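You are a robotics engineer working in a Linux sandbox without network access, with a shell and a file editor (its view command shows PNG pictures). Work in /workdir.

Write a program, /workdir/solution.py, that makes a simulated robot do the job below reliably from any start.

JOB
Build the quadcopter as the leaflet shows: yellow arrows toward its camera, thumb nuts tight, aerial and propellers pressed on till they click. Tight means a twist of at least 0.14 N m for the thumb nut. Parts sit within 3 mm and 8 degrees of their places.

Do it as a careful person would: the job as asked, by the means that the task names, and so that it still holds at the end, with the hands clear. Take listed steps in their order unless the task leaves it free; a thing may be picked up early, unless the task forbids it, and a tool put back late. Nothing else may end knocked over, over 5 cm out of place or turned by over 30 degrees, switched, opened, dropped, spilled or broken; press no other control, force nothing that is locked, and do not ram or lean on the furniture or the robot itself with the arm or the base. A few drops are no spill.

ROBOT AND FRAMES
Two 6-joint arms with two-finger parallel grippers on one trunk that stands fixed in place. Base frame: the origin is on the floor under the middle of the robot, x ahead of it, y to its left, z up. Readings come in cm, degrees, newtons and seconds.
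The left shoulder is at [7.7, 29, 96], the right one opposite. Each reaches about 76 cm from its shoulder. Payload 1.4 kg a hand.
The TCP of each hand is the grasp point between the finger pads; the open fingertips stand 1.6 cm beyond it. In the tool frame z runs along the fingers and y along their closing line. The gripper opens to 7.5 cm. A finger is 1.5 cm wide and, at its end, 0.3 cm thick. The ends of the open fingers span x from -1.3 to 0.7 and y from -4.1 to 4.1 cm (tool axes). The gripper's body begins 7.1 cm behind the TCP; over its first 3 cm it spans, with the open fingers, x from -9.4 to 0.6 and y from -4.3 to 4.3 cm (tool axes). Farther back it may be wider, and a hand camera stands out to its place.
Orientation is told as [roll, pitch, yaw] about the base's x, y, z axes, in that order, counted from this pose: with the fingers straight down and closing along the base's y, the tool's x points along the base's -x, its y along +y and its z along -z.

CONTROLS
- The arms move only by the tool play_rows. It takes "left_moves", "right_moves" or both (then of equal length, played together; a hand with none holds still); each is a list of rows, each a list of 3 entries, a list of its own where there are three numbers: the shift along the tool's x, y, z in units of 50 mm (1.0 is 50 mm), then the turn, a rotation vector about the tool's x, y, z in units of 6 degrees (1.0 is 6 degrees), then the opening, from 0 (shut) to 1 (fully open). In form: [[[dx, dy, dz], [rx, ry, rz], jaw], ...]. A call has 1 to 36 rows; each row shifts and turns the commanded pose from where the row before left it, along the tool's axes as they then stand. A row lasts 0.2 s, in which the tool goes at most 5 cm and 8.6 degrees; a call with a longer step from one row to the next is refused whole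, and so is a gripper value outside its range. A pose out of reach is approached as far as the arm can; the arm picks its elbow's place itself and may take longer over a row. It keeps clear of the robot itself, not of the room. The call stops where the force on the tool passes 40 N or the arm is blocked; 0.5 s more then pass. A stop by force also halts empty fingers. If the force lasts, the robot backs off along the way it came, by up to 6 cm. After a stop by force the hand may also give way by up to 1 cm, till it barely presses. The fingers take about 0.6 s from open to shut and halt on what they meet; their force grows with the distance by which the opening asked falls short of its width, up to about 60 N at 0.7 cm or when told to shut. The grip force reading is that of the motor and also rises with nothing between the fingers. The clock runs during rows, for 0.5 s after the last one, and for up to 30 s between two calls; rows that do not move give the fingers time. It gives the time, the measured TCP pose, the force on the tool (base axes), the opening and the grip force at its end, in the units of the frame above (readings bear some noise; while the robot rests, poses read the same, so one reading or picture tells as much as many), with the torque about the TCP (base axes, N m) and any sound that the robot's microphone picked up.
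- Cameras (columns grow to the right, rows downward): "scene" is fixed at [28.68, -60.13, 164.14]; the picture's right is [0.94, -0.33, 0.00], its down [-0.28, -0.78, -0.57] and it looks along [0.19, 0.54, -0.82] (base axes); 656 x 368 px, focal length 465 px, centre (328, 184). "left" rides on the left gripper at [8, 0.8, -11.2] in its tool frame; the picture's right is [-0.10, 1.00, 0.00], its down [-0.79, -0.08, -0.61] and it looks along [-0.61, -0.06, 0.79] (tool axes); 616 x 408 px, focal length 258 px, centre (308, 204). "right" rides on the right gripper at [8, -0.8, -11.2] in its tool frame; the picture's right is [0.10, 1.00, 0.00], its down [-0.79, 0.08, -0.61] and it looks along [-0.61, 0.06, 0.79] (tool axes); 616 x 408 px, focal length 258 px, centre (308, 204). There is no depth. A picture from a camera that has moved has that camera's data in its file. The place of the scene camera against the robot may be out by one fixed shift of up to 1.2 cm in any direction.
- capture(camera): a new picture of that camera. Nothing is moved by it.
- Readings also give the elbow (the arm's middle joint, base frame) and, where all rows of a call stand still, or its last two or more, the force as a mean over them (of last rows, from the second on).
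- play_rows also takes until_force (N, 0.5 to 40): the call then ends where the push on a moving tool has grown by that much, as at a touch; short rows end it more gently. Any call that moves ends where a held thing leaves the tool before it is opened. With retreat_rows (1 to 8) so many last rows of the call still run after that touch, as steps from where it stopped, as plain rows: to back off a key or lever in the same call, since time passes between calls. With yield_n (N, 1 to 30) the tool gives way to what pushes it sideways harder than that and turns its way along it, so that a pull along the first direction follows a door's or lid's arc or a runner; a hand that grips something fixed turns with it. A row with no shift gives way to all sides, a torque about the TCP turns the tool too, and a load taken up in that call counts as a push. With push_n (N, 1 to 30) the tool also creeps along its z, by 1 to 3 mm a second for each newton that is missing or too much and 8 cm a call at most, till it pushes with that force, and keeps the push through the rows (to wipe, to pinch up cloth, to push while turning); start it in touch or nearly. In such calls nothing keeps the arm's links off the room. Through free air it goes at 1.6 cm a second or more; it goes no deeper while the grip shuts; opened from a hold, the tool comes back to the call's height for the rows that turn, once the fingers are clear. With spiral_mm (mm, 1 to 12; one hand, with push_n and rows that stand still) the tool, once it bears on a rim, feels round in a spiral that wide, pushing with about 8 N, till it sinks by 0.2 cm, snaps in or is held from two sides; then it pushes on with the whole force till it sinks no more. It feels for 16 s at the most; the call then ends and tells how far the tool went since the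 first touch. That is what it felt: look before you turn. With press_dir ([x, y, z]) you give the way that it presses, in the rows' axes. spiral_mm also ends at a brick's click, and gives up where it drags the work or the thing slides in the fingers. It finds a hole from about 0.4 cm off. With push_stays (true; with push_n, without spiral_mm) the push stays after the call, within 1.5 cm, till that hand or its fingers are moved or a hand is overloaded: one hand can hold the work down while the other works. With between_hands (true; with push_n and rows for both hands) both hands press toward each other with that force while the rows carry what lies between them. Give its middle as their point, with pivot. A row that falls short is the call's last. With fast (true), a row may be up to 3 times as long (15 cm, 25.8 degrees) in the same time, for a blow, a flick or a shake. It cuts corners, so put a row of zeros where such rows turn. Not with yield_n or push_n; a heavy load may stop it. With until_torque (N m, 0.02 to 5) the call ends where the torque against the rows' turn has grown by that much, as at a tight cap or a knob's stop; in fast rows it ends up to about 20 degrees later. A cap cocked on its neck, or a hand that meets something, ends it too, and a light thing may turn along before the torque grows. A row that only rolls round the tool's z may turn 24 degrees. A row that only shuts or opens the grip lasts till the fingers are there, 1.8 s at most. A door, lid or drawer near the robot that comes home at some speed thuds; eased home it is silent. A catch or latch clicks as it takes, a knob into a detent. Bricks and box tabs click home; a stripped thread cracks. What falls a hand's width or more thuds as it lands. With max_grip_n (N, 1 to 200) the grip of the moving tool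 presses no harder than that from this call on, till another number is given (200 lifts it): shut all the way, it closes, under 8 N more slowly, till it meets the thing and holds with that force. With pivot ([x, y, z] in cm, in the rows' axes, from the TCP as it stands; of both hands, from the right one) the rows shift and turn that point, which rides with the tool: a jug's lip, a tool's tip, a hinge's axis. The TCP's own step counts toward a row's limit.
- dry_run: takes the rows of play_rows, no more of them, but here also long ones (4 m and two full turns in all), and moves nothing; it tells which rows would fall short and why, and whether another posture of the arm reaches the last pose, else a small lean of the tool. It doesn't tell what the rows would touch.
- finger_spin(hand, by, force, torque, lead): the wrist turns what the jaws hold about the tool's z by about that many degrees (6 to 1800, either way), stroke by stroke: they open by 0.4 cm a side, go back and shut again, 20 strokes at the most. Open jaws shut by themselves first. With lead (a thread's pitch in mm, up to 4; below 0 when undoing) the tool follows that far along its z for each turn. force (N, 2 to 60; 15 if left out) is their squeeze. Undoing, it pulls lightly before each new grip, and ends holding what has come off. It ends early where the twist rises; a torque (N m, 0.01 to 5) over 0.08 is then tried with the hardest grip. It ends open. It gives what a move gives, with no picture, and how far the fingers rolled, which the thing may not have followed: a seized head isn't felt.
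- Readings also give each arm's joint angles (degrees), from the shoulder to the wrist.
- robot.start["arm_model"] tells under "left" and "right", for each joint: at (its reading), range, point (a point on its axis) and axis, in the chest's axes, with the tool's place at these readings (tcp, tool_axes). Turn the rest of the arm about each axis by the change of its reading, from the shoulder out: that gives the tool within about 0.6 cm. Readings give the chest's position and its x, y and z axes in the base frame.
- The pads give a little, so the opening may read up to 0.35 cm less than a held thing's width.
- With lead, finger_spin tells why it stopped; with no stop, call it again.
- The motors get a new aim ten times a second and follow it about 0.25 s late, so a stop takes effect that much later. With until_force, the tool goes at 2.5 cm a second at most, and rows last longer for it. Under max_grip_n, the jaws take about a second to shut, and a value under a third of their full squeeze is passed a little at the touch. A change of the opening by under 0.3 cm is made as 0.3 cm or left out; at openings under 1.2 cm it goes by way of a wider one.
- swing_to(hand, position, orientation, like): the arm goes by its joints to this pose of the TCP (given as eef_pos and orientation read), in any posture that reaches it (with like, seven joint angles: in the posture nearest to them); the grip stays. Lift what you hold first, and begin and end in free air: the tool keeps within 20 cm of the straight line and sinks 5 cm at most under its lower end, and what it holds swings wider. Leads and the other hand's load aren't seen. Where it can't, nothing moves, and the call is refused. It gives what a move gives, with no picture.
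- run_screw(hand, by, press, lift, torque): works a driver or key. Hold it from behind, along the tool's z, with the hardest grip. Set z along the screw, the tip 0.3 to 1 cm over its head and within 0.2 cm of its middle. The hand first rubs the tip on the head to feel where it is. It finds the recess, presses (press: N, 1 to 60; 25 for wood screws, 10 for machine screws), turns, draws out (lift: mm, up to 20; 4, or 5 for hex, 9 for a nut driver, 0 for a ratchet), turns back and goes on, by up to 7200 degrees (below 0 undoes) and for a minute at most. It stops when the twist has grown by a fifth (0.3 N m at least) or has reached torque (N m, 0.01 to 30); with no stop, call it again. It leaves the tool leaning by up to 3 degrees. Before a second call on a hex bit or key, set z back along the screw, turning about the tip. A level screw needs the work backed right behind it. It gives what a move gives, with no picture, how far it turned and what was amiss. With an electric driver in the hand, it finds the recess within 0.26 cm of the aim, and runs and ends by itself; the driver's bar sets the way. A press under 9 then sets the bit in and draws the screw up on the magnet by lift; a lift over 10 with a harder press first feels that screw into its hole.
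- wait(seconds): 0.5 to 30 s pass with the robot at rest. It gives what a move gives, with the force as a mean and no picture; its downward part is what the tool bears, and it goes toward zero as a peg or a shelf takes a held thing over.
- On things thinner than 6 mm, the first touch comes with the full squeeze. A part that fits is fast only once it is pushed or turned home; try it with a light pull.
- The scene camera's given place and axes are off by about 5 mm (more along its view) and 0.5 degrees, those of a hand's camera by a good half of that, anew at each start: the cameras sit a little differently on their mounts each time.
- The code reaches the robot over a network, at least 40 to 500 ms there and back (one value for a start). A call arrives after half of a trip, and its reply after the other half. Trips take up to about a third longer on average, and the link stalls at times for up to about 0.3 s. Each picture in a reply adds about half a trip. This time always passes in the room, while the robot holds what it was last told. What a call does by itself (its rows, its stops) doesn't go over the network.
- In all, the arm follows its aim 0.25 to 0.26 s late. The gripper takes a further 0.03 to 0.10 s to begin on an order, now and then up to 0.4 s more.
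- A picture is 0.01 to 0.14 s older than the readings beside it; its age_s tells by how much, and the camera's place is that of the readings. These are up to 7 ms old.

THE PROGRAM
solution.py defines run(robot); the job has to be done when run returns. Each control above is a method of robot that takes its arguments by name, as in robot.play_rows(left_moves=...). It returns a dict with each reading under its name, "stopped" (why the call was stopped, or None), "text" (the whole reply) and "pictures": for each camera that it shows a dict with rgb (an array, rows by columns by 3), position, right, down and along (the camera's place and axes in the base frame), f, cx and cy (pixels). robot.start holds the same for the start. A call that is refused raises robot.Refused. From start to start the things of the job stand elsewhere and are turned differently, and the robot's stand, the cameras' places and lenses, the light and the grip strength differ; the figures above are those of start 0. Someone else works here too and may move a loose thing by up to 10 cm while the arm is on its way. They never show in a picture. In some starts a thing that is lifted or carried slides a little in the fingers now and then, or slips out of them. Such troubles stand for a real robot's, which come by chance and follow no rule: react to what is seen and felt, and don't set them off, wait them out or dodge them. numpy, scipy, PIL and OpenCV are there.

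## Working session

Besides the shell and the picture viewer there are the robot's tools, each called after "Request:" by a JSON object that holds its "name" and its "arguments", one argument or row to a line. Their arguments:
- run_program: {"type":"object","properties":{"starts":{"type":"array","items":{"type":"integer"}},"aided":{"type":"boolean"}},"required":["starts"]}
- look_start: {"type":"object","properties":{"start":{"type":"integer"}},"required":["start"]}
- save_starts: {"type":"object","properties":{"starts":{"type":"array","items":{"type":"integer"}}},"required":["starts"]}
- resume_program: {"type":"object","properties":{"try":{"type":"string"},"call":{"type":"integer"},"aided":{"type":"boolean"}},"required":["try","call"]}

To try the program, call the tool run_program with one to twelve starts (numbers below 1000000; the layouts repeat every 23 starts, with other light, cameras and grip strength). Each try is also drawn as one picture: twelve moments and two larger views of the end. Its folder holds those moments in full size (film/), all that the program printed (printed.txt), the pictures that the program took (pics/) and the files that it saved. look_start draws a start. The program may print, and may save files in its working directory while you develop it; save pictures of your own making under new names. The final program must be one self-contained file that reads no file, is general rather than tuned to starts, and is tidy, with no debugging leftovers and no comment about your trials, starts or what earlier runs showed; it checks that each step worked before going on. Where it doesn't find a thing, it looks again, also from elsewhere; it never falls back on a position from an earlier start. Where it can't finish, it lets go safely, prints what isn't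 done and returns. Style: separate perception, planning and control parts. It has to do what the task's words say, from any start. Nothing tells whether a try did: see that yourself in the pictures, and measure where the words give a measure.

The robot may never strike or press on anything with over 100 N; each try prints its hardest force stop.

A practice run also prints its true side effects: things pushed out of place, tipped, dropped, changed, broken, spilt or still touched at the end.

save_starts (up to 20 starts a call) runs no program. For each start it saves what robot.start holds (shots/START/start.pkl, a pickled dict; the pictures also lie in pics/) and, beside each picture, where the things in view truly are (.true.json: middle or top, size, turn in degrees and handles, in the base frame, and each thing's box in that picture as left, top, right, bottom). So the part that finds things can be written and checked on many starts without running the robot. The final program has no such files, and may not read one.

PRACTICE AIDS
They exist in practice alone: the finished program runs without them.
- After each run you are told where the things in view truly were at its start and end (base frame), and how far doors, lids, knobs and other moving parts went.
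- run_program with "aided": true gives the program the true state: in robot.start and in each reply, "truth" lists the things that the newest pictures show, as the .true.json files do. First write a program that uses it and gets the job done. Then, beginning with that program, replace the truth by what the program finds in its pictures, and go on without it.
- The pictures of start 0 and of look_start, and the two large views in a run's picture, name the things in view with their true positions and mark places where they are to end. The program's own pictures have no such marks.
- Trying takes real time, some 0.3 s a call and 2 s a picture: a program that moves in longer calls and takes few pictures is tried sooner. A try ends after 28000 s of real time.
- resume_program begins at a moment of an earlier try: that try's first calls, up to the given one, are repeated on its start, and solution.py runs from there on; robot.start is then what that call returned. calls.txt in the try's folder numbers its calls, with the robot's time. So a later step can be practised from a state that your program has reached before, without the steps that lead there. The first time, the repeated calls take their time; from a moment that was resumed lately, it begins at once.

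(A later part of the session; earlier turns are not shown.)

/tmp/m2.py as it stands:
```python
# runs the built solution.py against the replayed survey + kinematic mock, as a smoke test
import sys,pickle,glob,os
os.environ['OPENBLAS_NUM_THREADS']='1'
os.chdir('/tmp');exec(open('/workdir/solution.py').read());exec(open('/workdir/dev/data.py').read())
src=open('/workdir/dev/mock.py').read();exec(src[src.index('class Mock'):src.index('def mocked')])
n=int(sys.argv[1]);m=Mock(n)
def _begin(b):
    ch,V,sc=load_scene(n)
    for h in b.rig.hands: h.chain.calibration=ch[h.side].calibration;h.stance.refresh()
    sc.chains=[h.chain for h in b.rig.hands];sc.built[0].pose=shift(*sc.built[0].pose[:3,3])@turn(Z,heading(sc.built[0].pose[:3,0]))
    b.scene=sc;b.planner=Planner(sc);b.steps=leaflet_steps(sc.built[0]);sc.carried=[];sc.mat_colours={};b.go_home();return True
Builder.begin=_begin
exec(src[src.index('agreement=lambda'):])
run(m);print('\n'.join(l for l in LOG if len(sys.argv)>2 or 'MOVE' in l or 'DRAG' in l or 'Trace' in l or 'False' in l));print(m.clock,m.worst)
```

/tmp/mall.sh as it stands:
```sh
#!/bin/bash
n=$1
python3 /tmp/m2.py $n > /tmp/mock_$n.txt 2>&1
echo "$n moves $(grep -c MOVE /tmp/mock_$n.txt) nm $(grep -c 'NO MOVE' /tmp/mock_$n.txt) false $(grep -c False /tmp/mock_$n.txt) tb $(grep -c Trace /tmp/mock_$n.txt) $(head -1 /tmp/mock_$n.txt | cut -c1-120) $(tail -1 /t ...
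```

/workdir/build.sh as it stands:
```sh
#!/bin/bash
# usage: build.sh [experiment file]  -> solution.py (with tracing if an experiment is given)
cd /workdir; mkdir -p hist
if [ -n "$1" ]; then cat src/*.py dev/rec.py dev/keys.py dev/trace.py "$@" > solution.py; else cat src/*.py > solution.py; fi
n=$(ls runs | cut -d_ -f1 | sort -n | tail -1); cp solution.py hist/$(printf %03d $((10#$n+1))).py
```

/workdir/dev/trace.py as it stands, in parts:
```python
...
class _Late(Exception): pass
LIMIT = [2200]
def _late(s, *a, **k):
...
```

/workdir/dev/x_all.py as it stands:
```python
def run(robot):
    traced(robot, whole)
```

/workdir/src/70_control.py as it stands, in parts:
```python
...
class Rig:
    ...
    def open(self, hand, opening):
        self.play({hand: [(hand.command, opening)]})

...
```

```bash
cd /workdir; for s in 59 60 61 62 63 64 65 66 67 68 69 70; do echo $s $(grep -E "INSPECTED [0-9] True| END" runs/022_start$s/trace.txt | awk '{printf "%s:%d ", $4, $1}') $(tail -1 runs/022_start$s/trace.txt | cut -c1-60); done; for s in 024_start101 024_start108 025_start124 025_start131; do echo == $s; grep -E "AWKWARD|DRAG|MOVE|taken|LOST|END" runs/$s/trace.txt | cut -c1-130; done
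```

```text
59 0:536 1:632
60 0:395 1:440 2:587 3:711 4:907 4:1112 4:1265 ["front:1793 1793.7 #1085 END ["front left thumb nut isn't fitted", "aeri
61 0:334 1:411 2:585 3:639 4:794 4:1010 4:1176 4:1327 4:1327 5:1592 6:2184 []:2190 2190.4 #1181 END []
62 0:224 1:296 2:445 ["controller:745 745.2 #566 END ["controller deck isn't fitted", "front left
63 ["rear:431 431.0 #290 END ["rear right blue motor arm isn't fitted", "
64 0:324 1:376 2:518 3:589 4:756 4:948 4:1108 4:1243 4:1243 5:1359 6:1861 []:1865 1865.5 #1097 END []
65 0:370 ["power:719 719.9 #426 END ["power board isn't fitted", "front left spa
66 0:345 1:386 2:553 3:597 4:761 4:907 4:1051 4:1202 4:1202 5:1270 6:1498 []:1503 1503.3 #867 END []
67 0:491 1:545 2:708 3:761 4:1032 4:1325 4:1422 4:1527 4:1675 4:1675 5:1748
68 0:409 1:465 2:618 3:683 4:824 4:991 4:1130 4:1283 4:1283 5:1321 6:1690 []:1693 1693.5 #973 END []
69 0:498 1:545 2:796 3:849 4:930 4:1028 4:1234 4:1419 4:1600 4:1600 5:1647 6:2112 []:2116 2116.5 #1082 END []
70 0:471 0:522 1:567 2:721 ["controller:1083 1083.3 #716 END ["controller deck isn't fitted", "front left
== 024_start101
  40.2 #36 AWKWARD power board [ 76.55 -32.41 75.61] yaw 140 tilt 8 9.7
  40.2 #36 DRAG power board [ 76.55 -32.41 75.61] right (71.6,-32.8,77.0) L50 b-2 (69.5,-28.8,77.0) L50 b-2
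  79.5 #41 LOST power board [ 76.54 -32.54 75.63]
  93.1 #50 AWKWARD power board [ 76.17 -32.45 75.77] yaw 139 tilt 8 7.9
  93.1 #50 MOVE green propeller right (57.1,-29.1,76.9) L43 b-3 -> (44.0,-24.4,78.1) L-30 b98 spot cost 10.7
 111.5 #61 taken True w 1.46/1.57 [-0. 0.1 -0.1 0. -0.3 -0.5]
 123.8 #70 AWKWARD power board [ 76.17 -32.45 75.77] yaw 139 tilt 8 7.9
 123.8 #70 MOVE power board right (74.8,-31.8,76.9) L54 b-16 -> (44.8,7.7,77.1) L57 b14 spot cost 7.9
 137.9 #79 taken True w 3.30/3.22 [ 2.6 0.1 -0.8 0.3 2. -0.5]
 151.8 #89 END
== 024_start108
 111.3 #72 AWKWARD controller deck [ 76.1 -19.56 76.18] yaw -127 tilt 8 inf
 111.3 #72 DRAG controller deck [ 76.1 -19.56 76.18] right (71.3,-20.2,77.1) L45 b8 (67.4,-17.8,77.1) L45 b8
 129.6 #77 LOST controller deck [ 76.06 -19.53 76.22]
 145.1 #86 AWKWARD controller deck [ 72.86 -19.55 76.61] yaw -144 tilt 0 1.7
 145.1 #86 MOVE controller deck right (72.1,-20.1,77.1) L55 b36 -> (44.2,0.5,77.0) L55 b18 spot cost 1.7
 159.1 #96 taken True w 2.90/3.00 [ 0.2 -0.6 1.4 -0.8 -0.3 -0.4]
 171.1 #106 END
== 025_start124
  42.4 #36 AWKWARD power board [ 76.49 -32.46 75.64] yaw 140 tilt 8 9.5
  42.4 #36 DRAG power board [ 76.49 -32.46 75.64] right (71.6,-32.8,77.1) L50 b-2 (69.5,-28.9,77.1) L50 b-2
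  83.3 #42 LOST power board [ 76.36 -32.57 75.64]
  98.3 #51 AWKWARD power board [ 76.13 -32.52 75.66] yaw 139 tilt 7 8.9
  98.3 #51 DRAG power board [ 76.13 -32.52 75.66] right (71.3,-32.8,77.1) L45 b-2 (69.2,-28.8,77.1) L45 b-2
 111.5 #56 LOST power board [ 76.14 -32.33 75.68]
 126.9 #65 AWKWARD power board [ 76.04 -32.21 75.77] yaw 141 tilt 8 7.3
 126.9 #65 MOVE green propeller right (57.2,-29.2,77.0) L43 b-3 -> (44.5,-24.5,77.9) L-30 b93 spot cost 10.2
 145.7 #75 taken True w 1.43/1.57 [ 0.2 -0.5 -0.7 0.5 0.5 0.1]
 158.7 #84 AWKWARD power board [ 76.04 -32.21 75.77] yaw 141 tilt 8 7.3
 158.7 #84 MOVE power board right (75.1,-32.1,76.9) L54 b-6 -> (44.8,6.9,77.4) L54 b34 spot cost 7.3
 172.0 #92 taken True w 3.28/3.22 [ 2.6 -0.3 -0.7 0.1 3.5 -0.4]
 185.3 #101 END
== 025_start131
  43.1 #36 AWKWARD controller deck [ 76.02 -19.6 76.22] yaw -128 tilt 8 9.2
  43.1 #36 DRAG controller deck [ 76.02 -19.6 76.22] right (71.2,-20.2,77.1) L45 b8 (67.3,-17.9,77.1) L45 b8
  83.4 #41 LOST controller deck [ 75.8 -19.49 76.28]
  97.5 #50 AWKWARD controller deck [ 72.39 -18.95 76.61] yaw -138 tilt 1 2.2
  97.5 #50 MOVE controller deck right (71.7,-19.6,77.1) L54 b42 -> (44.5,0.4,77.0) L55 b12 spot cost 2.2
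 112.5 #59 taken True w 2.89/3.00 [-2. -0.3 1. -0.2 -0.8 -0.3]
 126.2 #69 END
```

```bash
cd /workdir; sed -i 's/^LIMIT = \[2200\]/LIMIT = [2100]/' dev/trace.py; ./build.sh dev/x_all.py; rm -rf hist/src_026; cp -r src hist/src_026; /tmp/mall.sh 3
```

```text
3 moves 27 nm 0 false 34 tb 0 undone: ["front left thumb nut isn't known to be fast", "front right thumb nut isn't known to be fast", "rear right thum 1288.6499999999987 []
```

Request:
{"name": "run_program", "arguments": {
  "starts": [94,95,96,97,98,145,100,147,102,103,104,105]
}}

```text
start 94: the program ran to its end; ended at 1857 s after 1102 calls; force stops 0; side effects: none; picture: runs/026_start94/film.png
truly, at the start (base frame, cm): motor arm middle [49.8, 37.6, 77.7], turned -96.0 degrees; motor arm middle [65.3, 15.4, 77.0], turned -117.0 degrees; motor arm middle [41.0, 32.3, 77.7], turned -90.0 degrees; motor arm middle [56.3, 33.6, 77.7], turned -96.0 degrees; power board middle [66.4, -20.3, 76.3], turned 9.0 degrees; spacer middle [50.5, 22.8, 76.1], turned 156.0 degrees; spacer middle [56.6, 10.3, 76.1], turned -9.0 degrees; spacer middle [57.5, 15.7, 76.1], turned 38.0 degrees; spacer middle [44.4, 21.8, 76.1], turned -81.0 degrees; controller deck middle [66.0, -39.0, 77.2], turned -90.0 degrees; thumb nut middle [44.5, -9.6, 75.6], turned 167.0 degrees; thumb nut middle [35.8, -27.4, 75.6], turned 77.0 degrees; thumb nut middle [46.6, -14.6, 75.6], turned -165.0 degrees; thumb nut middle [43.8, -5.7, 75.6], turned -48.0 degrees; satellite aerial middle [68.5, -1.5, 76.2], turned -12.0 degrees; propeller middle [45.0, -41.2, 75.8], turned -109.0 degrees
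truly, at the end (base frame, cm): motor arm middle [50.1, 2.9, 77.7], turned 132.0 degrees; motor arm middle [49.6, -8.4, 77.7], turned -138.0 degrees; motor arm middle [61.1, -8.6, 77.7], turned -45.0 degrees; motor arm middle [61.0, 2.8, 77.7], turned 47.0 degrees; power board middle [55.5, -2.9, 78.5], turned -91.0 degrees; spacer middle [52.4, -6.0, 79.1], turned 44.0 degrees; spacer middle [58.4, -6.0, 79.1], turned -39.0 degrees; spacer middle [52.5, 0.1, 79.1], turned 15.0 degrees; controller deck middle [55.4, -2.9, 81.6], turned -90.0 degrees; thumb nut middle [52.5, 0.1, 81.1], turned -98.0 degrees; thumb nut middle [58.5, 0.0, 81.1], turned -70.0 degrees; thumb nut middle [58.5, -6.0, 81.1], turned 97.0 degrees; thumb nut middle [52.5, -5.9, 81.1], turned -82.0 degrees; satellite aerial middle [56.6, -2.9, 85.5], turned -19.0 degrees; propeller middle [46.7, 6.6, 80.7], turned 147.0 degrees; propeller middle [64.4, 6.4, 80.7], turned 168.0 degrees
undone: []

start 95: the program ran to its end; ended at 2103 s after 894 calls; force stops 0; side effects: none; picture: runs/026_start95/film.png
truly, at the start (base frame, cm): motor arm middle [48.0, 27.3, 77.7], turned -90.0 degrees; motor arm middle [70.1, 6.5, 77.0], turned -60.0 degrees; motor arm middle [38.3, 30.9, 77.7], turned -104.0 degrees; motor arm middle [55.0, 27.3, 77.7], turned -90.0 degrees; power board middle [66.0, -31.5, 76.6], turned -90.0 degrees; spacer middle [36.4, 13.6, 76.1], turned -150.0 degrees; spacer middle [47.2, 2.7, 76.1], turned 81.0 degrees; spacer middle [42.9, -12.9, 76.1], turned 142.0 degrees; spacer middle [43.8, 16.2, 76.1], turned -76.0 degrees; controller deck middle [61.9, -19.2, 76.4], turned 156.0 degrees; thumb nut middle [38.0, -15.2, 75.6], turned -30.0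 degrees; thumb nut middle [47.7, -16.0, 75.6], turned 44.0 degrees; thumb nut middle [44.3, -6.6, 75.6], turned -101.0 degrees; thumb nut middle [42.1, -26.6, 75.6], turned -54.0 degrees; satellite aerial middle [66.0, 18.3, 76.2], turned 160.0 degrees; propeller middle [37.5, -42.9, 75.8], turned -72.0 degrees
truly, at the end (base frame, cm): motor arm middle [50.0, -2.3, 77.7], turned 134.0 degrees; motor arm middle [50.1, -13.7, 77.7], turned -133.0 degrees; motor arm middle [61.0, -2.2, 77.7], turned 47.0 degrees; motor arm middle [61.2, -13.6, 77.7], turned -44.0 degrees; power board middle [55.6, -7.9, 78.5], turned -90.0 degrees; spacer middle [52.6, -5.0, 79.1], turned 135.0 degrees; spacer middle [52.6, -11.0, 79.1], turned -178.0 degrees; spacer middle [58.5, -10.9, 79.1], turned -127.0 degrees; controller deck middle [55.5, -8.0, 81.6], turned -90.0 degrees; thumb nut middle [58.6, -11.0, 81.1], turned 74.0 degrees; thumb nut middle [52.6, -11.0, 81.1], turned 63.0 degrees; thumb nut middle [58.5, -5.0, 81.1], turned 94.0 degrees; thumb nut middle [52.5, -5.0, 81.1], turned -91.0 degrees; satellite aerial middle [56.7, -8.0, 85.5], turned -132.0 degrees; propeller middle [64.9, -17.1, 80.8], turned 112.0 degrees; propeller middle [64.5, 1.4, 80.7], turned 17.0 degrees
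e "solution.py", line 3152, in _late
    if getattr(s, "reply", {}).get("clock", 0) > LIMIT[0]: raise _Late()
                                                           ^^^^^^^^^^^^^
<run_path>._Late

start 96: the program ran to its end; ended at 2101 s after 984 calls; force stops 0; side effects: none; picture: runs/026_start96/film.png
truly, at the start (base frame, cm): motor arm middle [68.4, 31.0, 76.9], turned -173.0 degrees; motor arm middle [60.7, 5.5, 77.0], turned -109.0 degrees; motor arm middle [41.0, 27.3, 77.7], turned -90.0 degrees; motor arm middle [55.0, 27.3, 77.7], turned -90.0 degrees; power board middle [68.9, -23.6, 75.8], turned 80.0 degrees; spacer middle [43.0, -12.7, 76.1], turned -69.0 degrees; spacer middle [47.8, 26.8, 76.1], turned 40.0 degrees; spacer middle [42.8, 12.0, 76.1], turned -107.0 degrees; spacer middle [46.9, 10.4, 76.1], turned 68.0 degrees; controller deck middle [68.3, -36.7, 77.2], turned -58.0 degrees; thumb nut middle [38.7, -16.2, 75.6], turned 73.0 degrees; thumb nut middle [54.6, -34.3, 75.6], turned -98.0 degrees; thumb nut middle [43.8, -25.8, 75.6], turned -174.0 degrees; thumb nut middle [36.1, -22.3, 75.6], turned 0.0 degrees; satellite aerial middle [69.0, 18.0, 76.2], turned 177.0 degrees; propeller middle [36.4, -43.0, 75.8], turned 89.0 degrees
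truly, at the end (base frame, cm): motor arm middle [50.0, -2.3, 77.7], turned 133.0 degrees; motor arm middle [49.9, -13.5, 77.7], turned -136.0 degrees; motor arm middle [61.2, -2.4, 77.7], turned 44.0 degrees; motor arm middle [61.1, -13.7, 77.7], turned -47.0 degrees; power board middle [55.6, -7.9, 78.5], turned -89.0 degrees; spacer middle [58.5, -10.9, 79.1], turned -72.0 degrees; spacer middle [52.5, -5.0, 79.1], turned -6.0 degrees; spacer middle [52.6, -11.0, 79.1], turned -24.0 degrees; spacer middle [58.5, -4.9, 79.1], turned 16.0 degrees; controller deck middle [55.5, -8.0, 81.6], turned -89.0 degrees; thumb nut middle [52.6, -11.0, 81.1], turned 64.0 degrees; thumb nut middle [52.5, -5.0, 81.1], turned 130.0 degrees; thumb nut middle [58.5, -4.9, 81.1], turned -4.0 degrees; thumb nut middle [58.6, -10.9, 81.1], turned -179.0 degrees; satellite aerial middle [56.7, -8.0, 85.5], turned 154.0 degrees; propeller middle [36.4, -43.0, 75.8], turned 89.0 degrees
e "solution.py", line 3152, in _late
    if getattr(s, "reply", {}).get("clock", 0) > LIMIT[0]: raise _Late()
                                                           ^^^^^^^^^^^^^
<run_path>._Late

start 97: the program ran to its end; ended at 1803 s after 1043 calls; force stops 0; side effects: none; picture: runs/026_start97/film.png
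truly, at the start (base frame, cm): motor arm middle [48.0, 37.3, 77.7], turned -90.0 degrees; motor arm middle [66.6, 26.6, 77.0], turned -34.0 degrees; motor arm middle [40.4, 27.6, 77.0], turned -85.0 degrees; motor arm middle [57.8, 41.2, 77.7], turned -68.0 degrees; power board middle [68.6, -7.1, 75.8], turned 69.0 degrees; spacer middle [54.9, 26.5, 76.1], turned 2.0 degrees; spacer middle [37.3, 5.8, 76.1], turned -88.0 degrees; spacer middle [58.0, -6.8, 76.1], turned 142.0 degrees; spacer middle [47.4, 12.0, 76.1], turned 108.0 degrees; controller deck middle [66.0, -34.0, 77.2], turned -90.0 degrees; thumb nut middle [44.0, -8.2, 75.6], turned -169.0 degrees; thumb nut middle [39.5, -21.5, 76.2], turned -148.0 degrees; thumb nut middle [35.8, -10.6, 75.6], turned -44.0 degrees; thumb nut middle [39.2, -2.3, 75.6], turned -68.0 degrees; satellite aerial middle [71.5, 39.3, 76.2], turned 103.0 degrees; propeller middle [39.5, -34.0, 76.6], turned -90.0 degrees
truly, at the end (base frame, cm): motor arm middle [50.0, 7.8, 77.7], turned 133.0 degrees; motor arm middle [50.0, -3.7, 77.7], turned -133.0 degrees; motor arm middle [61.0, 7.7, 77.7], turned 47.0 degrees; motor arm middle [61.2, -3.6, 77.7], turned -44.0 degrees; power board middle [55.6, 2.1, 78.5], turned -90.0 degrees; spacer middle [52.5, -1.0, 79.1], turned -176.0 degrees; spacer middle [58.5, -0.9, 79.1], turned 166.0 degrees; spacer middle [52.5, 5.0, 79.1], turned -26.0 degrees; controller deck middle [55.5, 2.0, 81.6], turned -90.0 degrees; thumb nut middle [52.6, -1.0, 81.1], turned -138.0 degrees; thumb nut middle [58.5, 5.0, 81.1], turned 107.0 degrees; thumb nut middle [52.5, 5.0, 81.1], turned -14.0 degrees; thumb nut middle [58.6, -1.0, 81.1], turned 67.0 degrees; satellite aerial middle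 [56.7, 2.0, 85.5], turned -153.0 degrees; propeller middle [64.8, -7.1, 80.7], turned 15.0 degrees; propeller middle [46.6, -7.4, 80.7], turned 137.0 degrees
undone: []

start 98: the program ran to its end; ended at 2026 s after 1143 calls; force stops 0; side effects: none; picture: runs/026_start98/film.png
truly, at the start (base frame, cm): motor arm middle [47.9, 22.7, 77.0], turned -89.0 degrees; motor arm middle [75.5, 23.4, 76.6], turned -154.0 degrees; motor arm middle [41.0, 27.3, 77.7], turned -90.0 degrees; motor arm middle [55.0, 27.3, 77.7], turned -90.0 degrees; power board middle [66.0, -31.5, 76.6], turned -90.0 degrees; spacer middle [52.2, 0.4, 76.1], turned 10.0 degrees; spacer middle [55.6, 0.8, 76.1], turned -43.0 degrees; spacer middle [53.8, 13.0, 75.6], turned 100.0 degrees; spacer middle [52.7, 18.4, 76.1], turned 152.0 degrees; controller deck middle [72.8, -44.1, 76.6], turned -104.0 degrees; thumb nut middle [36.6, -28.2, 75.6], turned 75.0 degrees; thumb nut middle [57.6, -43.2, 75.6], turned -141.0 degrees; thumb nut middle [43.9, -4.6, 75.6], turned 11.0 degrees; thumb nut middle [43.0, -0.4, 75.6], turned 51.0 degrees; satellite aerial middle [72.6, -2.3, 75.8], turned 7.0 degrees; propeller middle [57.1, -19.9, 75.8], turned -97.0 degrees
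truly, at the end (base frame, cm): motor arm middle [49.9, -2.4, 77.7], turned 135.0 degrees; motor arm middle [49.8, -13.6, 77.7], turned -136.0 degrees; motor arm middle [61.1, -13.7, 77.7], turned -47.0 degrees; motor arm middle [61.0, -2.2, 77.7], turned 47.0 degrees; power board middle [55.5, -8.0, 78.5], turned -89.0 degrees; spacer middle [58.5, -11.0, 79.1], turned -11.0 degrees; spacer middle [52.5, -11.0, 79.1], turned -129.0 degrees; spacer middle [52.5, -5.1, 79.1], turned 26.0 degrees; spacer middle [58.4, -5.0, 79.1], turned 135.0 degrees; controller deck middle [55.5, -8.0, 81.6], turned -89.0 degrees; thumb nut middle [58.6, -11.0, 81.1], turned -51.0 degrees; thumb nut middle [58.5, -5.0, 81.1], turned 103.0 degrees; thumb nut middle [52.6, -11.1, 81.1], turned -96.0 degrees; thumb nut middle [52.5, -5.1, 81.1], turned -26.0 degrees; satellite aerial middle [56.7, -8.0, 85.5], turned 132.0 degrees; propeller middle [64.5, -17.4, 80.7], turned 178.0 degrees
undone: []

start 145: the program ran to its end; ended at 1900 s after 1111 calls; force stops 0; side effects: none; picture: runs/026_start145/film.png
truly, at the start (base frame, cm): motor arm middle [48.5, 34.1, 77.0], turned -79.0 degrees; motor arm middle [71.8, 33.6, 77.0], turned 107.0 degrees; motor arm middle [41.0, 37.3, 77.7], turned -90.0 degrees; motor arm middle [57.5, 16.1, 77.0], turned -106.0 degrees; power board middle [59.9, -10.9, 75.8], turned -78.0 degrees; spacer middle [40.9, 4.1, 76.1], turned 38.0 degrees; spacer middle [45.1, -2.0, 76.1], turned 32.0 degrees; spacer middle [45.8, 15.6, 76.1], turned -98.0 degrees; spacer middle [35.7, 17.0, 76.1], turned 83.0 degrees; controller deck middle [74.3, -30.8, 76.3], turned -5.0 degrees; thumb nut middle [53.6, -20.9, 75.6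], turned 12.0 degrees; thumb nut middle [50.6, -11.4, 75.6], turned 128.0 degrees; thumb nut middle [52.0, -31.2, 75.6], turned 26.0 degrees; thumb nut middle [49.0, -21.6, 75.9], turned 17.0 degrees; satellite aerial middle [65.7, 7.9, 76.2], turned 121.0 degrees; propeller middle [41.6, -32.9, 75.8], turned 85.0 degrees
truly, at the end (base frame, cm): motor arm middle [50.0, 7.8, 77.7], turned 133.0 degrees; motor arm middle [49.9, -3.7, 77.7], turned -133.0 degrees; motor arm middle [61.0, -3.6, 77.7], turned -45.0 degrees; motor arm middle [61.2, 7.5, 77.7], turned 42.0 degrees; power board middle [55.5, 2.0, 78.5], turned -90.0 degrees; spacer middle [58.5, 5.0, 79.1], turned 76.0 degrees; spacer middle [52.5, 5.0, 79.1], turned -45.0 degrees; spacer middle [52.5, -0.9, 79.1], turned -14.0 degrees; spacer middle [58.5, -0.9, 79.1], turned 50.0 degrees; controller deck middle [55.4, 2.0, 81.6], turned -90.0 degrees; thumb nut middle [52.5, -1.0, 81.1], turned -33.0 degrees; thumb nut middle [58.5, -1.0, 81.1], turned -44.0 degrees; thumb nut middle [58.5, 5.0, 81.1], turned 7.0 degrees; thumb nut middle [52.5, 5.0, 81.1], turned -53.0 degrees; satellite aerial middle [56.6, 2.0, 85.5], turned -135.0 degrees; propeller middle [46.6, 11.5, 80.7], turned -135.0 degrees
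undone: []

start 100: the program ran to its end; ended at 1723 s after 934 calls; force stops 0; side effects: none; picture: runs/026_start100/film.png
truly, at the start (base frame, cm): motor arm middle [49.7, 23.4, 77.0], turned 90.0 degrees; motor arm middle [67.3, 29.1, 77.0], turned -59.0 degrees; motor arm middle [36.5, 24.8, 77.0], turned -100.0 degrees; motor arm middle [55.0, 27.3, 77.7], turned -90.0 degrees; power board middle [67.0, -23.2, 75.8], turned -7.0 degrees; spacer middle [58.4, 7.2, 76.1], turned -161.0 degrees; spacer middle [42.8, 6.7, 76.1], turned -110.0 degrees; spacer middle [50.4, 2.1, 76.1], turned 23.0 degrees; spacer middle [44.4, 3.4, 76.1], turned 75.0 degrees; controller deck middle [64.3, -40.6, 77.1], turned -63.0 degrees; thumb nut middle [38.0, -14.7, 75.6], turned 101.0 degrees; thumb nut middle [36.1, -6.4, 75.6], turned 76.0 degrees; thumb nut middle [37.2, -1.4, 75.6], turned -7.0 degrees; thumb nut middle [53.3, -14.8, 75.6], turned -78.0 degrees; satellite aerial middle [65.5, 10.5, 76.2], turned 105.0 degrees; propeller middle [39.5, -44.0, 76.6], turned -90.0 degrees
truly, at the end (base frame, cm): motor arm middle [49.9, -2.4, 77.7], turned 134.0 degrees; motor arm middle [50.1, -13.8, 77.7], turned -132.0 degrees; motor arm middle [61.1, -2.5, 77.7], turned 44.0 degrees; motor arm middle [61.0, -13.7, 77.7], turned -47.0 degrees; power board middle [55.5, -8.0, 78.5], turned -90.0 degrees; spacer middle [52.4, -5.0, 79.1], turned 175.0 degrees; spacer middle [58.4, -5.0, 79.1], turned 163.0 degrees; spacer middle [52.5, -11.1, 79.1], turned 77.0 degrees; spacer middle [58.5, -11.0, 79.1], turned -134.0 degrees; controller deck middle [55.5, -8.0, 81.6], turned -89.0 degrees; thumb nut middle [58.5, -5.0, 81.1], turned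 -61.0 degrees; thumb nut middle [58.5, -11.0, 81.1], turned -30.0 degrees; thumb nut middle [52.5, -11.1, 81.1], turned -60.0 degrees; thumb nut middle [52.5, -5.1, 81.1], turned 158.0 degrees; satellite aerial middle [56.7, -8.0, 85.5], turned -168.0 degrees; propeller middle [64.5, -17.4, 80.7], turned 12.0 degrees
undone: []

start 147: the program ran to its end; ended at 1733 s after 917 calls; force stops 0; side effects: none; picture: runs/026_start147/film.png
truly, at the start (base frame, cm): motor arm middle [45.5, 42.6, 76.7], turned -89.0 degrees; motor arm middle [70.7, 31.4, 77.0], turned 80.0 degrees; motor arm middle [41.0, 37.3, 77.7], turned -90.0 degrees; motor arm middle [55.0, 37.3, 77.7], turned -90.0 degrees; power board middle [75.4, -32.4, 75.6], turned -129.0 degrees; spacer middle [38.8, 10.9, 76.1], turned 125.0 degrees; spacer middle [56.7, 12.9, 76.1], turned -60.0 degrees; spacer middle [42.1, 14.0, 76.1], turned 90.0 degrees; spacer middle [43.3, 0.1, 76.1], turned 116.0 degrees; controller deck middle [58.9, -11.1, 76.4], turned -10.0 degrees; thumb nut middle [47.5, -17.5, 75.6], turned 114.0 degrees; thumb nut middle [48.1, -5.3, 75.6], turned -19.0 degrees; thumb nut middle [35.8, -17.9, 75.6], turned 71.0 degrees; thumb nut middle [41.4, -9.8, 75.6], turned -138.0 degrees; satellite aerial middle [63.1, 33.8, 76.2], turned -50.0 degrees; propeller middle [36.9, -31.5, 75.8], turned 110.0 degrees
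truly, at the end (base frame, cm): motor arm middle [50.0, 7.8, 77.7], turned 133.0 degrees; motor arm middle [50.0, -3.7, 77.7], turned -133.0 degrees; motor arm middle [61.1, -3.5, 77.7], turned -44.0 degrees; motor arm middle [61.2, 7.5, 77.7], turned 43.0 degrees; power board middle [55.5, 2.1, 78.5], turned -90.0 degrees; spacer middle [58.5, -1.0, 79.1], turned 95.0 degrees; spacer middle [52.5, 5.0, 79.1], turned -135.0 degrees; spacer middle [52.5, -1.0, 79.1], turned 30.0 degrees; spacer middle [58.5, 5.0, 79.1], turned 45.0 degrees; controller deck middle [55.4, 2.0, 81.6], turned -90.0 degrees; thumb nut middle [52.5, 5.0, 81.1], turned 115.0 degrees; thumb nut middle [58.5, -0.9, 81.1], turned 1.0 degrees; thumb nut middle [52.5, -1.0, 81.1], turned 39.0 degrees; thumb nut middle [58.5, 5.1, 81.1], turned 92.0 degrees; satellite aerial middle [56.6, 2.0, 85.5], turned 127.0 degrees; propeller middle [46.6, 11.5, 80.7], turned 134.0 degrees
undone: []

start 102: the program ran to its end; ended at 1872 s after 1059 calls; force stops 0; side effects: none; picture: runs/026_start102/film.png
truly, at the start (base frame, cm): motor arm middle [43.4, 45.9, 77.0], turned 61.0 degrees; motor arm middle [62.0, 47.3, 77.7], turned -90.0 degrees; motor arm middle [44.5, 25.2, 77.0], turned 178.0 degrees; motor arm middle [54.7, 49.2, 77.7], turned -87.0 degrees; power board middle [68.6, -9.2, 76.6], turned -55.0 degrees; spacer middle [45.1, 14.3, 76.1], turned 138.0 degrees; spacer middle [38.0, 4.7, 76.1], turned 154.0 degrees; spacer middle [36.6, 30.3, 76.1], turned 105.0 degrees; spacer middle [57.7, 37.4, 76.1], turned 107.0 degrees; controller deck middle [68.7, -24.5, 77.2], turned 51.0 degrees; thumb nut middle [39.4, -2.2, 75.6], turned -61.0 degrees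; thumb nut middle [41.0, -18.5, 75.6], turned -1.0 degrees; thumb nut middle [41.3, -25.1, 75.6], turned 120.0 degrees; thumb nut middle [57.9, 2.5, 75.6], turned -120.0 degrees; satellite aerial middle [68.8, 44.6, 76.2], turned -161.0 degrees; propeller middle [35.9, -22.6, 75.8], turned -87.0 degrees
truly, at the end (base frame, cm): motor arm middle [50.1, 6.3, 77.7], turned -133.0 degrees; motor arm middle [49.9, 17.6, 77.7], turned 135.0 degrees; motor arm middle [61.2, 17.6, 77.7], turned 43.0 degrees; motor arm middle [61.2, 6.5, 77.7], turned -44.0 degrees; power board middle [55.6, 12.0, 78.5], turned -89.0 degrees; spacer middle [52.5, 15.0, 79.1], turned -109.0 degrees; spacer middle [58.6, 9.1, 79.1], turned 100.0 degrees; spacer middle [52.6, 9.0, 79.1], turned 47.0 degrees; controller deck middle [55.5, 12.0, 81.6], turned -89.0 degrees; thumb nut middle [58.6, 9.0, 81.1], turned 74.0 degrees; thumb nut middle [52.6, 9.0, 81.1], turned -21.0 degrees; thumb nut middle [52.5, 15.0, 81.1], turned -36.0 degrees; thumb nut middle [58.5, 15.0, 81.1], turned 46.0 degrees; satellite aerial middle [56.7, 12.0, 85.5], turned 90.0 degrees; propeller middle [46.4, 21.2, 80.7], turned 165.0 degrees; propeller middle [64.9, 21.0, 80.7], turned 75.0 degrees
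undone: []

start 103: the program ran to its end; ended at 1994 s after 970 calls; force stops 0; side effects: none; picture: runs/026_start103/film.png
truly, at the start (base frame, cm): motor arm middle [47.4, 39.3, 77.7], turned -92.0 degrees; motor arm middle [71.3, 38.3, 76.6], turned 171.0 degrees; motor arm middle [36.5, 29.4, 76.1], turned -62.0 degrees; motor arm middle [55.0, 37.3, 77.7], turned -90.0 degrees; power board middle [65.2, -17.6, 76.4], turned 11.0 degrees; spacer middle [46.6, -7.4, 76.1], turned 74.0 degrees; spacer middle [54.3, -7.6, 76.1], turned 171.0 degrees; spacer middle [57.8, 8.7, 76.1], turned -166.0 degrees; spacer middle [50.5, 18.8, 76.1], turned -20.0 degrees; controller deck middle [68.2, -3.1, 76.4], turned 149.0 degrees; thumb nut middle [57.6, -18.2, 75.6], turned -50.0 degrees; thumb nut middle [44.0, 4.3, 75.6], turned 156.0 degrees; thumb nut middle [40.5, -19.8, 75.6], turned -99.0 degrees; thumb nut middle [47.2, -14.3, 75.6], turned -105.0 degrees; satellite aerial middle [68.5, 10.4, 76.2], turned -132.0 degrees; propeller middle [39.5, -34.0, 76.6], turned -90.0 degrees
truly, at the end (base frame, cm): motor arm middle [49.9, 7.7, 77.7], turned 133.0 degrees; motor arm middle [50.1, -3.8, 77.7], turned -132.0 degrees; motor arm middle [61.2, 7.5, 77.7], turned 43.0 degrees; motor arm middle [61.3, -3.5, 77.7], turned -43.0 degrees; power board middle [55.5, 2.0, 78.5], turned -89.0 degrees; spacer middle [52.6, -1.0, 79.1], turned -88.0 degrees; spacer middle [58.6, -0.9, 79.1], turned -134.0 degrees; spacer middle [52.5, 5.0, 79.1], turned -180.0 degrees; spacer middle [58.5, 5.1, 79.1], turned 46.0 degrees; controller deck middle [55.5, 2.0, 81.6], turned -89.0 degrees; thumb nut middle [52.5, 5.0, 81.1], turned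 -142.0 degrees; thumb nut middle [58.5, 5.1, 81.1], turned -85.0 degrees; thumb nut middle [52.5, -1.0, 81.1], turned 124.0 degrees; thumb nut middle [58.5, -0.9, 81.1], turned 35.0 degrees; satellite aerial middle [56.7, 2.0, 85.5], turned 135.0 degrees; propeller middle [64.9, -6.9, 80.7], turned 16.0 degrees
undone: []

start 104: the program ran to its end; ended at 1996 s after 1212 calls; force stops 0; side effects: none; picture: runs/026_start104/film.png
truly, at the start (base frame, cm): motor arm middle [48.3, 38.4, 77.0], turned -87.0 degrees; motor arm middle [72.1, 35.2, 76.6], turned -166.0 degrees; motor arm middle [48.3, 18.1, 77.0], turned -16.0 degrees; motor arm middle [55.0, 42.3, 77.7], turned -90.0 degrees; power board middle [67.0, 3.9, 75.8], turned -49.0 degrees; spacer middle [66.6, 44.8, 76.1], turned 9.0 degrees; spacer middle [44.0, 11.4, 76.1], turned -161.0 degrees; spacer middle [48.1, -2.6, 76.1], turned -27.0 degrees; spacer middle [52.7, -3.6, 76.1], turned 158.0 degrees; controller deck middle [70.3, -10.8, 76.9], turned -95.0 degrees; thumb nut middle [36.7, 10.6, 75.6], turned -143.0 degrees; thumb nut middle [44.9, -25.3, 75.6], turned 101.0 degrees; thumb nut middle [37.3, 6.4, 75.6], turned -110.0 degrees; thumb nut middle [36.9, -17.2, 75.6], turned 89.0 degrees; satellite aerial middle [71.9, 18.2, 76.2], turned 18.0 degrees; propeller middle [39.5, -29.0, 76.6], turned -90.0 degrees
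truly, at the end (base frame, cm): motor arm middle [49.8, 1.5, 77.7], turned -137.0 degrees; motor arm middle [49.9, 12.7, 77.7], turned 134.0 degrees; motor arm middle [61.1, 1.3, 77.7], turned -47.0 degrees; motor arm middle [61.2, 12.6, 77.7], turned 43.0 degrees; power board middle [55.5, 7.1, 78.5], turned -89.0 degrees; spacer middle [52.4, 10.0, 79.1], turned -1.0 degrees; spacer middle [58.5, 10.1, 79.1], turned -164.0 degrees; spacer middle [58.5, 4.1, 79.1], turned 5.0 degrees; spacer middle [52.5, 4.0, 79.1], turned 118.0 degrees; controller deck middle [55.5, 7.1, 81.6], turned -89.0 degrees; thumb nut middle [58.5, 4.1, 81.1], turned 35.0 degrees; thumb nut middle [52.5, 4.0, 81.1], turned 142.0 degrees; thumb nut middle [58.5, 10.1, 81.1], turned 56.0 degrees; thumb nut middle [52.5, 10.0, 81.1], turned 94.0 degrees; satellite aerial middle [56.7, 7.1, 85.5], turned -154.0 degrees; propeller middle [64.5, -2.3, 80.7], turned -175.0 degrees
undone: []

start 105: the program ran to its end; ended at 1930 s after 961 calls; force stops 0; side effects: none; picture: runs/026_start105/film.png
truly, at the start (base frame, cm): motor arm middle [37.0, 33.0, 76.7], turned -97.0 degrees; motor arm middle [72.6, 9.5, 77.0], turned -86.0 degrees; motor arm middle [41.9, 16.6, 77.0], turned 96.0 degrees; motor arm middle [58.3, 26.1, 77.0], turned 128.0 degrees; power board middle [67.7, -28.6, 76.6], turned 27.0 degrees; spacer middle [47.7, 8.9, 76.1], turned -58.0 degrees; spacer middle [50.4, 11.9, 76.1], turned 23.0 degrees; spacer middle [43.5, -1.2, 76.1], turned -132.0 degrees; spacer middle [52.4, 3.8, 76.1], turned -122.0 degrees; controller deck middle [69.9, -43.8, 77.2], turned 95.0 degrees; thumb nut middle [39.5, -36.8, 75.6], turned 24.0 degrees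; thumb nut middle [39.4, -6.0, 75.6], turned 25.0 degrees; thumb nut middle [41.4, -41.6, 75.6], turned 133.0 degrees; thumb nut middle [58.3, -20.9, 75.6], turned 137.0 degrees; satellite aerial middle [68.7, -2.4, 76.2], turned 65.0 degrees; propeller middle [41.6, -20.1, 75.8], turned -77.0 degrees
truly, at the end (base frame, cm): motor arm middle [49.9, -2.3, 77.7], turned 135.0 degrees; motor arm middle [50.1, -13.7, 77.7], turned -133.0 degrees; motor arm middle [61.0, -2.2, 77.7], turned 47.0 degrees; motor arm middle [61.1, -13.6, 77.7], turned -45.0 degrees; power board middle [55.5, -7.9, 78.5], turned -90.0 degrees; spacer middle [58.5, -11.0, 79.1], turned -82.0 degrees; spacer middle [52.5, -5.0, 79.1], turned -64.0 degrees; spacer middle [52.5, -11.0, 79.1], turned -124.0 degrees; spacer middle [58.5, -4.9, 79.1], turned -99.0 degrees; controller deck middle [55.5, -8.0, 81.6], turned -90.0 degrees; thumb nut middle [52.5, -11.0, 81.1], turned -47.0 degrees; thumb nut middle [58.5, -4.9, 81.1], turned -141.0 degrees; thumb nut middle [58.5, -10.9, 81.1], turned -46.0 degrees; thumb nut middle [52.5, -5.0, 81.1], turned 39.0 degrees; satellite aerial middle [56.7, -8.0, 85.5], turned 180.0 degrees; propeller middle [46.4, 1.2, 80.7], turned 105.0 degrees
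undone: []
```

```bash
cd /workdir; W=900 python3 dev/sum.py 026; for s in 94 95 96 97 98 145 100 147 102 103 104 105; do echo $s $(grep -E "INSPECTED [0-9] True| END" runs/026_start$s/trace.txt | awk '{printf "%s:%d ", $4, $1}'); done
```

```text
100  brd~@36 sp~@53 arm~@71 arm+ arm@115Vx arm@116Vx arm@117Vx arm@118Vx arm+ arm+ arm~@173 arm+ brd+ sp+ sp+ sp+ sp+ deck+ nut+T nut+T nut+T nut+T aer+ gp@680ELN gp~@720 gp+ wp+ gp~@803 gp@823Lx gp+ wp~@871 wp+ END1723
102  wp~@36Lx wp~@48 wp~@68 arm@86Lx arm+ arm~@124 arm~@143h arm~@160 arm~@182Lx arm+ arm+ arm+ brd~@282hh brd+ sp@332h+ sp@361Lx sp+ sp+ sp+ deck~@459Lx deck~@470 deck+ nut+T nut+T nut+T nut~@684 nut+T aer~@758 aer+ gp~@805 gp@823x gp~@833Lx gp+ wp+ gp~@915 gp@932Lx gp+ wp~@980x wp~@993DLx wp~@1013 wp+ END1872
103  deck~@36 sp~@52 aer~@70Lx aer~@81 arm+ arm@127A arm+ arm+ arm~@205 arm+ brd@255A brd+ sp+ sp+ sp+ sp+ deck@450Lx deck+ nut@493h+T nut+T nut@647+tT nut+T aer+ gp~@844 gp+ wp+ gp+ wp+ END1994
104  brd~@36 sp~@53 arm+ arm@100x arm@112hWAh arm+ arm@200AVVV arm~@258 arm+ arm@309Lx arm@329Lx arm@349hEhhhWN arm@448Lx arm+ brd+ sp+ sp+ sp+ sp+ deck+ nut+T nut+T nut+T nut+T aer~@925 aer+ gp~@971 gp+ wp@1018A wp+ gp~@1109 gp+ wp+ END1996
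105  aer~@36 arm+ arm~@79x arm~@92 arm+ arm+ arm@161x arm~@172 arm@191Lx arm+ brd~@235 brd~@254 brd+ sp+ sp+ sp+ sp@392x sp+ deck~@437 deck+ nut+T nut@539Lx nut+T nut+T nut+T aer+ gp~@766 gp+ wp+ gp~@847 gp+ wp~@907 wp+ END1930
145  brd~@36 aer~@52 arm+ arm~@98 arm@119h+ arm+ arm~@170 arm+ brd+ sp+ sp+ sp+ sp@341h+ deck~@375 deck@395Lx deck+ nut@440hhE+T nut+T nut@657+tT nut+T aer+ gp~@835 gp+ wp~@883Lx wp@894Lx wp@905Lx wp~@953 wp+ gp~@1001 gp+ wp~@1058 wp+ END1900
147 LL deck~@65 nut~@83 arm+ arm~@126 arm+ arm+ arm~@203 arm+ gp~@256 brd@274A brd+ sp+ sp@372h+ sp+ sp+ deck@465Lx deck+ nut+T nut+T nut+T nut+T aer~@729 aer+ gp+ wp+ gp~@830 gp+ wp+ END1733
94  nut~@36 nut~@56 aer~@73 arm+ arm~@119 arm@136hAL arm~@174 arm+ arm+ arm~@253 arm+ brd~@305D brd~@340x brd~@350Lx brd~@368x brd~@374x brd~@380 brd+ sp+ sp+ sp+ sp+ deck+ nut+T nut+T nut+T nut+T aer+ gp~@844 gp+ wp~@889Lx wp~@900 wp@917x wp@927Lx wp~@945 wp~@964Lx wp+ gp+ wp+ END1857
95  deck~@36 nut~@54Lx sp~@65 arm+ arm~@110 arm+ arm+ arm~@179Lx arm~@191 arm+ brd+ sp@282hh+ sp+ sp+ sp+ deck+ nut+T nut+T nut+T nut+T aer~@675Lx aer~@686 aer+ gp+ wp@759hD wp@834Lx wp~@894
96  brd~@36 arm+ arm~@82 arm+ arm@126h+ arm~@157 arm+ brd+ sp+ sp+ sp+ sp@337Lx sp@348W+ deck+ nut+T nut+T nut+T nut@652+DtT aer~@726 aer+ gp@769x gp~@781 gp@802h+ wp@834W+ gp~@914 gp~@933 gp+ wp@984
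97  brd~@36x brd~@45 nut~@62 sp~@79 brd~@98 arm+ arm~@151 arm+ arm+ arm~@224 arm@242AL arm+ brd+ sp+ sp@397h+ sp+ sp+ deck+ nut+T nut@591+tT nut+T nut+T aer~@809 aer+ gp~@852 gp+ wp+ gp~@922 gp~@940 gp+ wp~@985L wp+ END1803
98  gp~@36Dx aer~@48x wp~@59Lx arm+ arm~@96 arm+ arm+ arm~@168Lx arm~@215 arm+ brd+ sp+ sp+ sp+ sp~@396 sp+ deck@482Lx deck+ nut+T nut+T nut+T nut+T NML NM NML aer~@815Lx aer~@862 aer@882h+ gp~@917 gp+ wp~@972x wp~@978 wp+ gp~@1024 gp+ wp~@1068hA wp@1096x wp+ END2026
94 0:427 0:495 1:610 2:743 3:797 4:957 4:1147 4:1272 4:1418 4:1418 5:1458 6:1853 []:1857
95 0:493 1:562 2:787 3:859 4:1017 4:1317 4:1473 4:1654 4:1654 5:1767
96 0:380 1:442 2:758 3:845 4:1028 4:1251 4:1410 4:1587 4:1632 4:1632 5:1710
97 0:463 1:515 2:664 3:711 4:914 4:1166 4:1202 4:1330 4:1468 4:1468 5:1531 6:1799 []:1803
98 0:430 1:481 2:701 3:780 4:935 4:1149 4:1297 4:1444 4:1444 5:1685 6:2018 []:2025
145 0:323 1:375 2:517 3:613 3:780 4:910 4:1116 4:1271 4:1318 4:1457 4:1457 5:1493 6:1895 []:1899
100 0:330 1:375 2:522 3:568 4:740 4:1029 4:1169 4:1312 4:1312 5:1350 6:1719 []:1723
147 0:399 0:496 1:543 2:690 3:759 4:961 4:1170 4:1311 4:1452 4:1452 5:1525 6:1728 []:1733
102 0:458 1:522 2:692 3:786 4:931 4:1121 4:1252 4:1420 4:1420 5:1484 6:1868 []:1872
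103 0:464 0:534 1:593 2:784 3:866 4:1108 4:1321 4:1502 4:1574 4:1729 4:1729 5:1773 6:1989 []:1994
104 0:671 1:727 2:859 3:895 4:1040 4:1303 4:1443 4:1597 4:1597 5:1661 6:1991 []:1995
105 0:397 1:514 2:705 3:793 4:941 4:1262 4:1417 4:1567 4:1567 5:1613 6:1925 []:1929
```

```bash
cd /workdir; python3 - <<'EOF'
from PIL import Image
im=Image.open('/workdir/runs/026_start94/film.png');print(im.size)
EOF
```

```text
(1280, 1000)
```

```bash
cd /workdir; python3 - <<'EOF'
from PIL import Image
import glob
S=[94,97,98,145,100,147,102,103,104,105]
out=Image.new('RGB',(1600,1200))
for k,s in enumerate(S):
    im=Image.open(f'/workdir/runs/026_start{s}/film.png')
    out.paste(im.crop((640,600,1280,1000)).resize((533,333)).crop((0,20,533,320)),(k%3*533,k//3*300))
out.save('/tmp/m.png')
EOF
```

```text
(no output)
```

View /tmp/m.png

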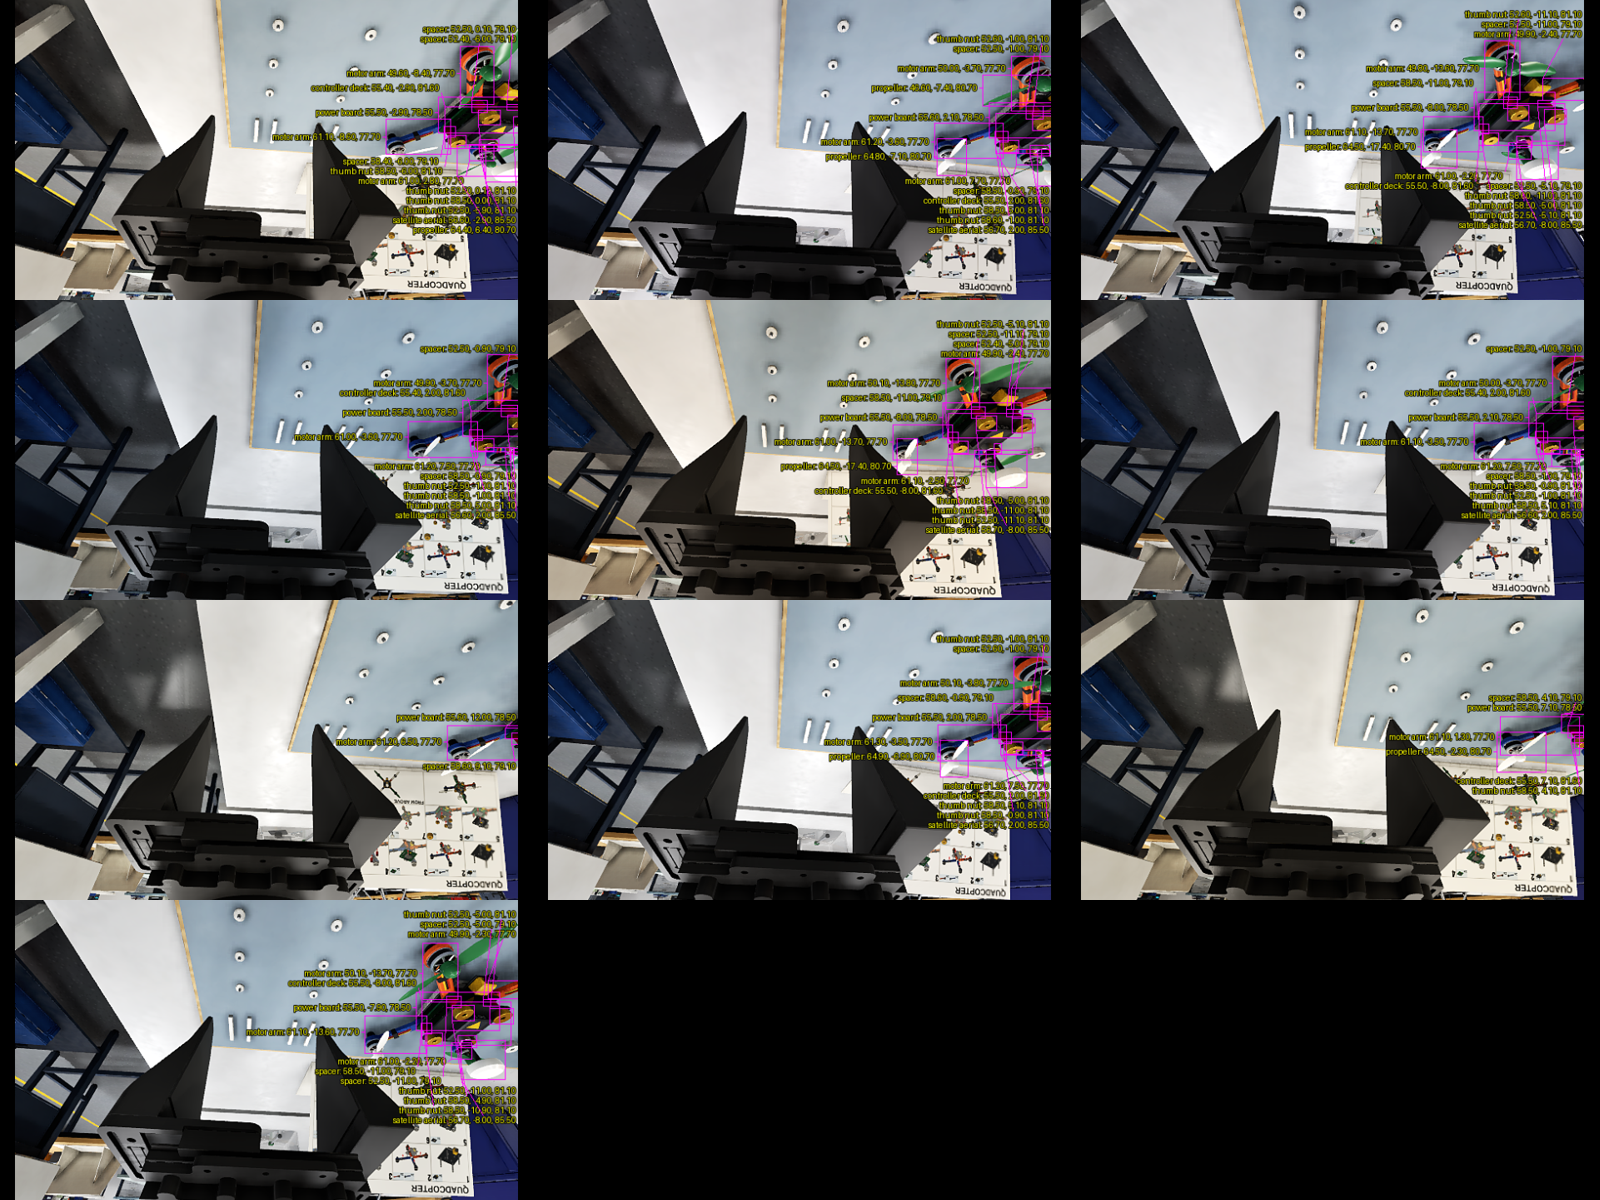

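```bash
cd /workdir; cat > dev/ends.py <<'EOF'
# ends.py RUN : last film frame of each try, cropped on the drone -> /tmp/m.png
from PIL import Image, ImageDraw
import glob,sys
F=sorted(glob.glob(f'/workdir/runs/{sys.argv[1]}_start*'))
out=Image.new('RGB',(1600,1140))
for k,f in enumerate(F):
    im=Image.open(sorted(glob.glob(f+'/film/*'))[-1]).convert('RGB')
    box=tuple(map(int,sys.argv[2].split(','))) if len(sys.argv)>2 else (0,0,*im.size)
    im=im.crop(box).resize((400,380),Image.LANCZOS);ImageDraw.Draw(im).text((4,4),f.split('start')[-1],fill=(255,0,0))
    out.paste(im,(k%4*400,k//4*380))
out.save('/tmp/m.png')
EOF
python3 dev/ends.py 026; cp runs/026_start94/film.png /tmp/m2.png
```

```text
(no output)
```

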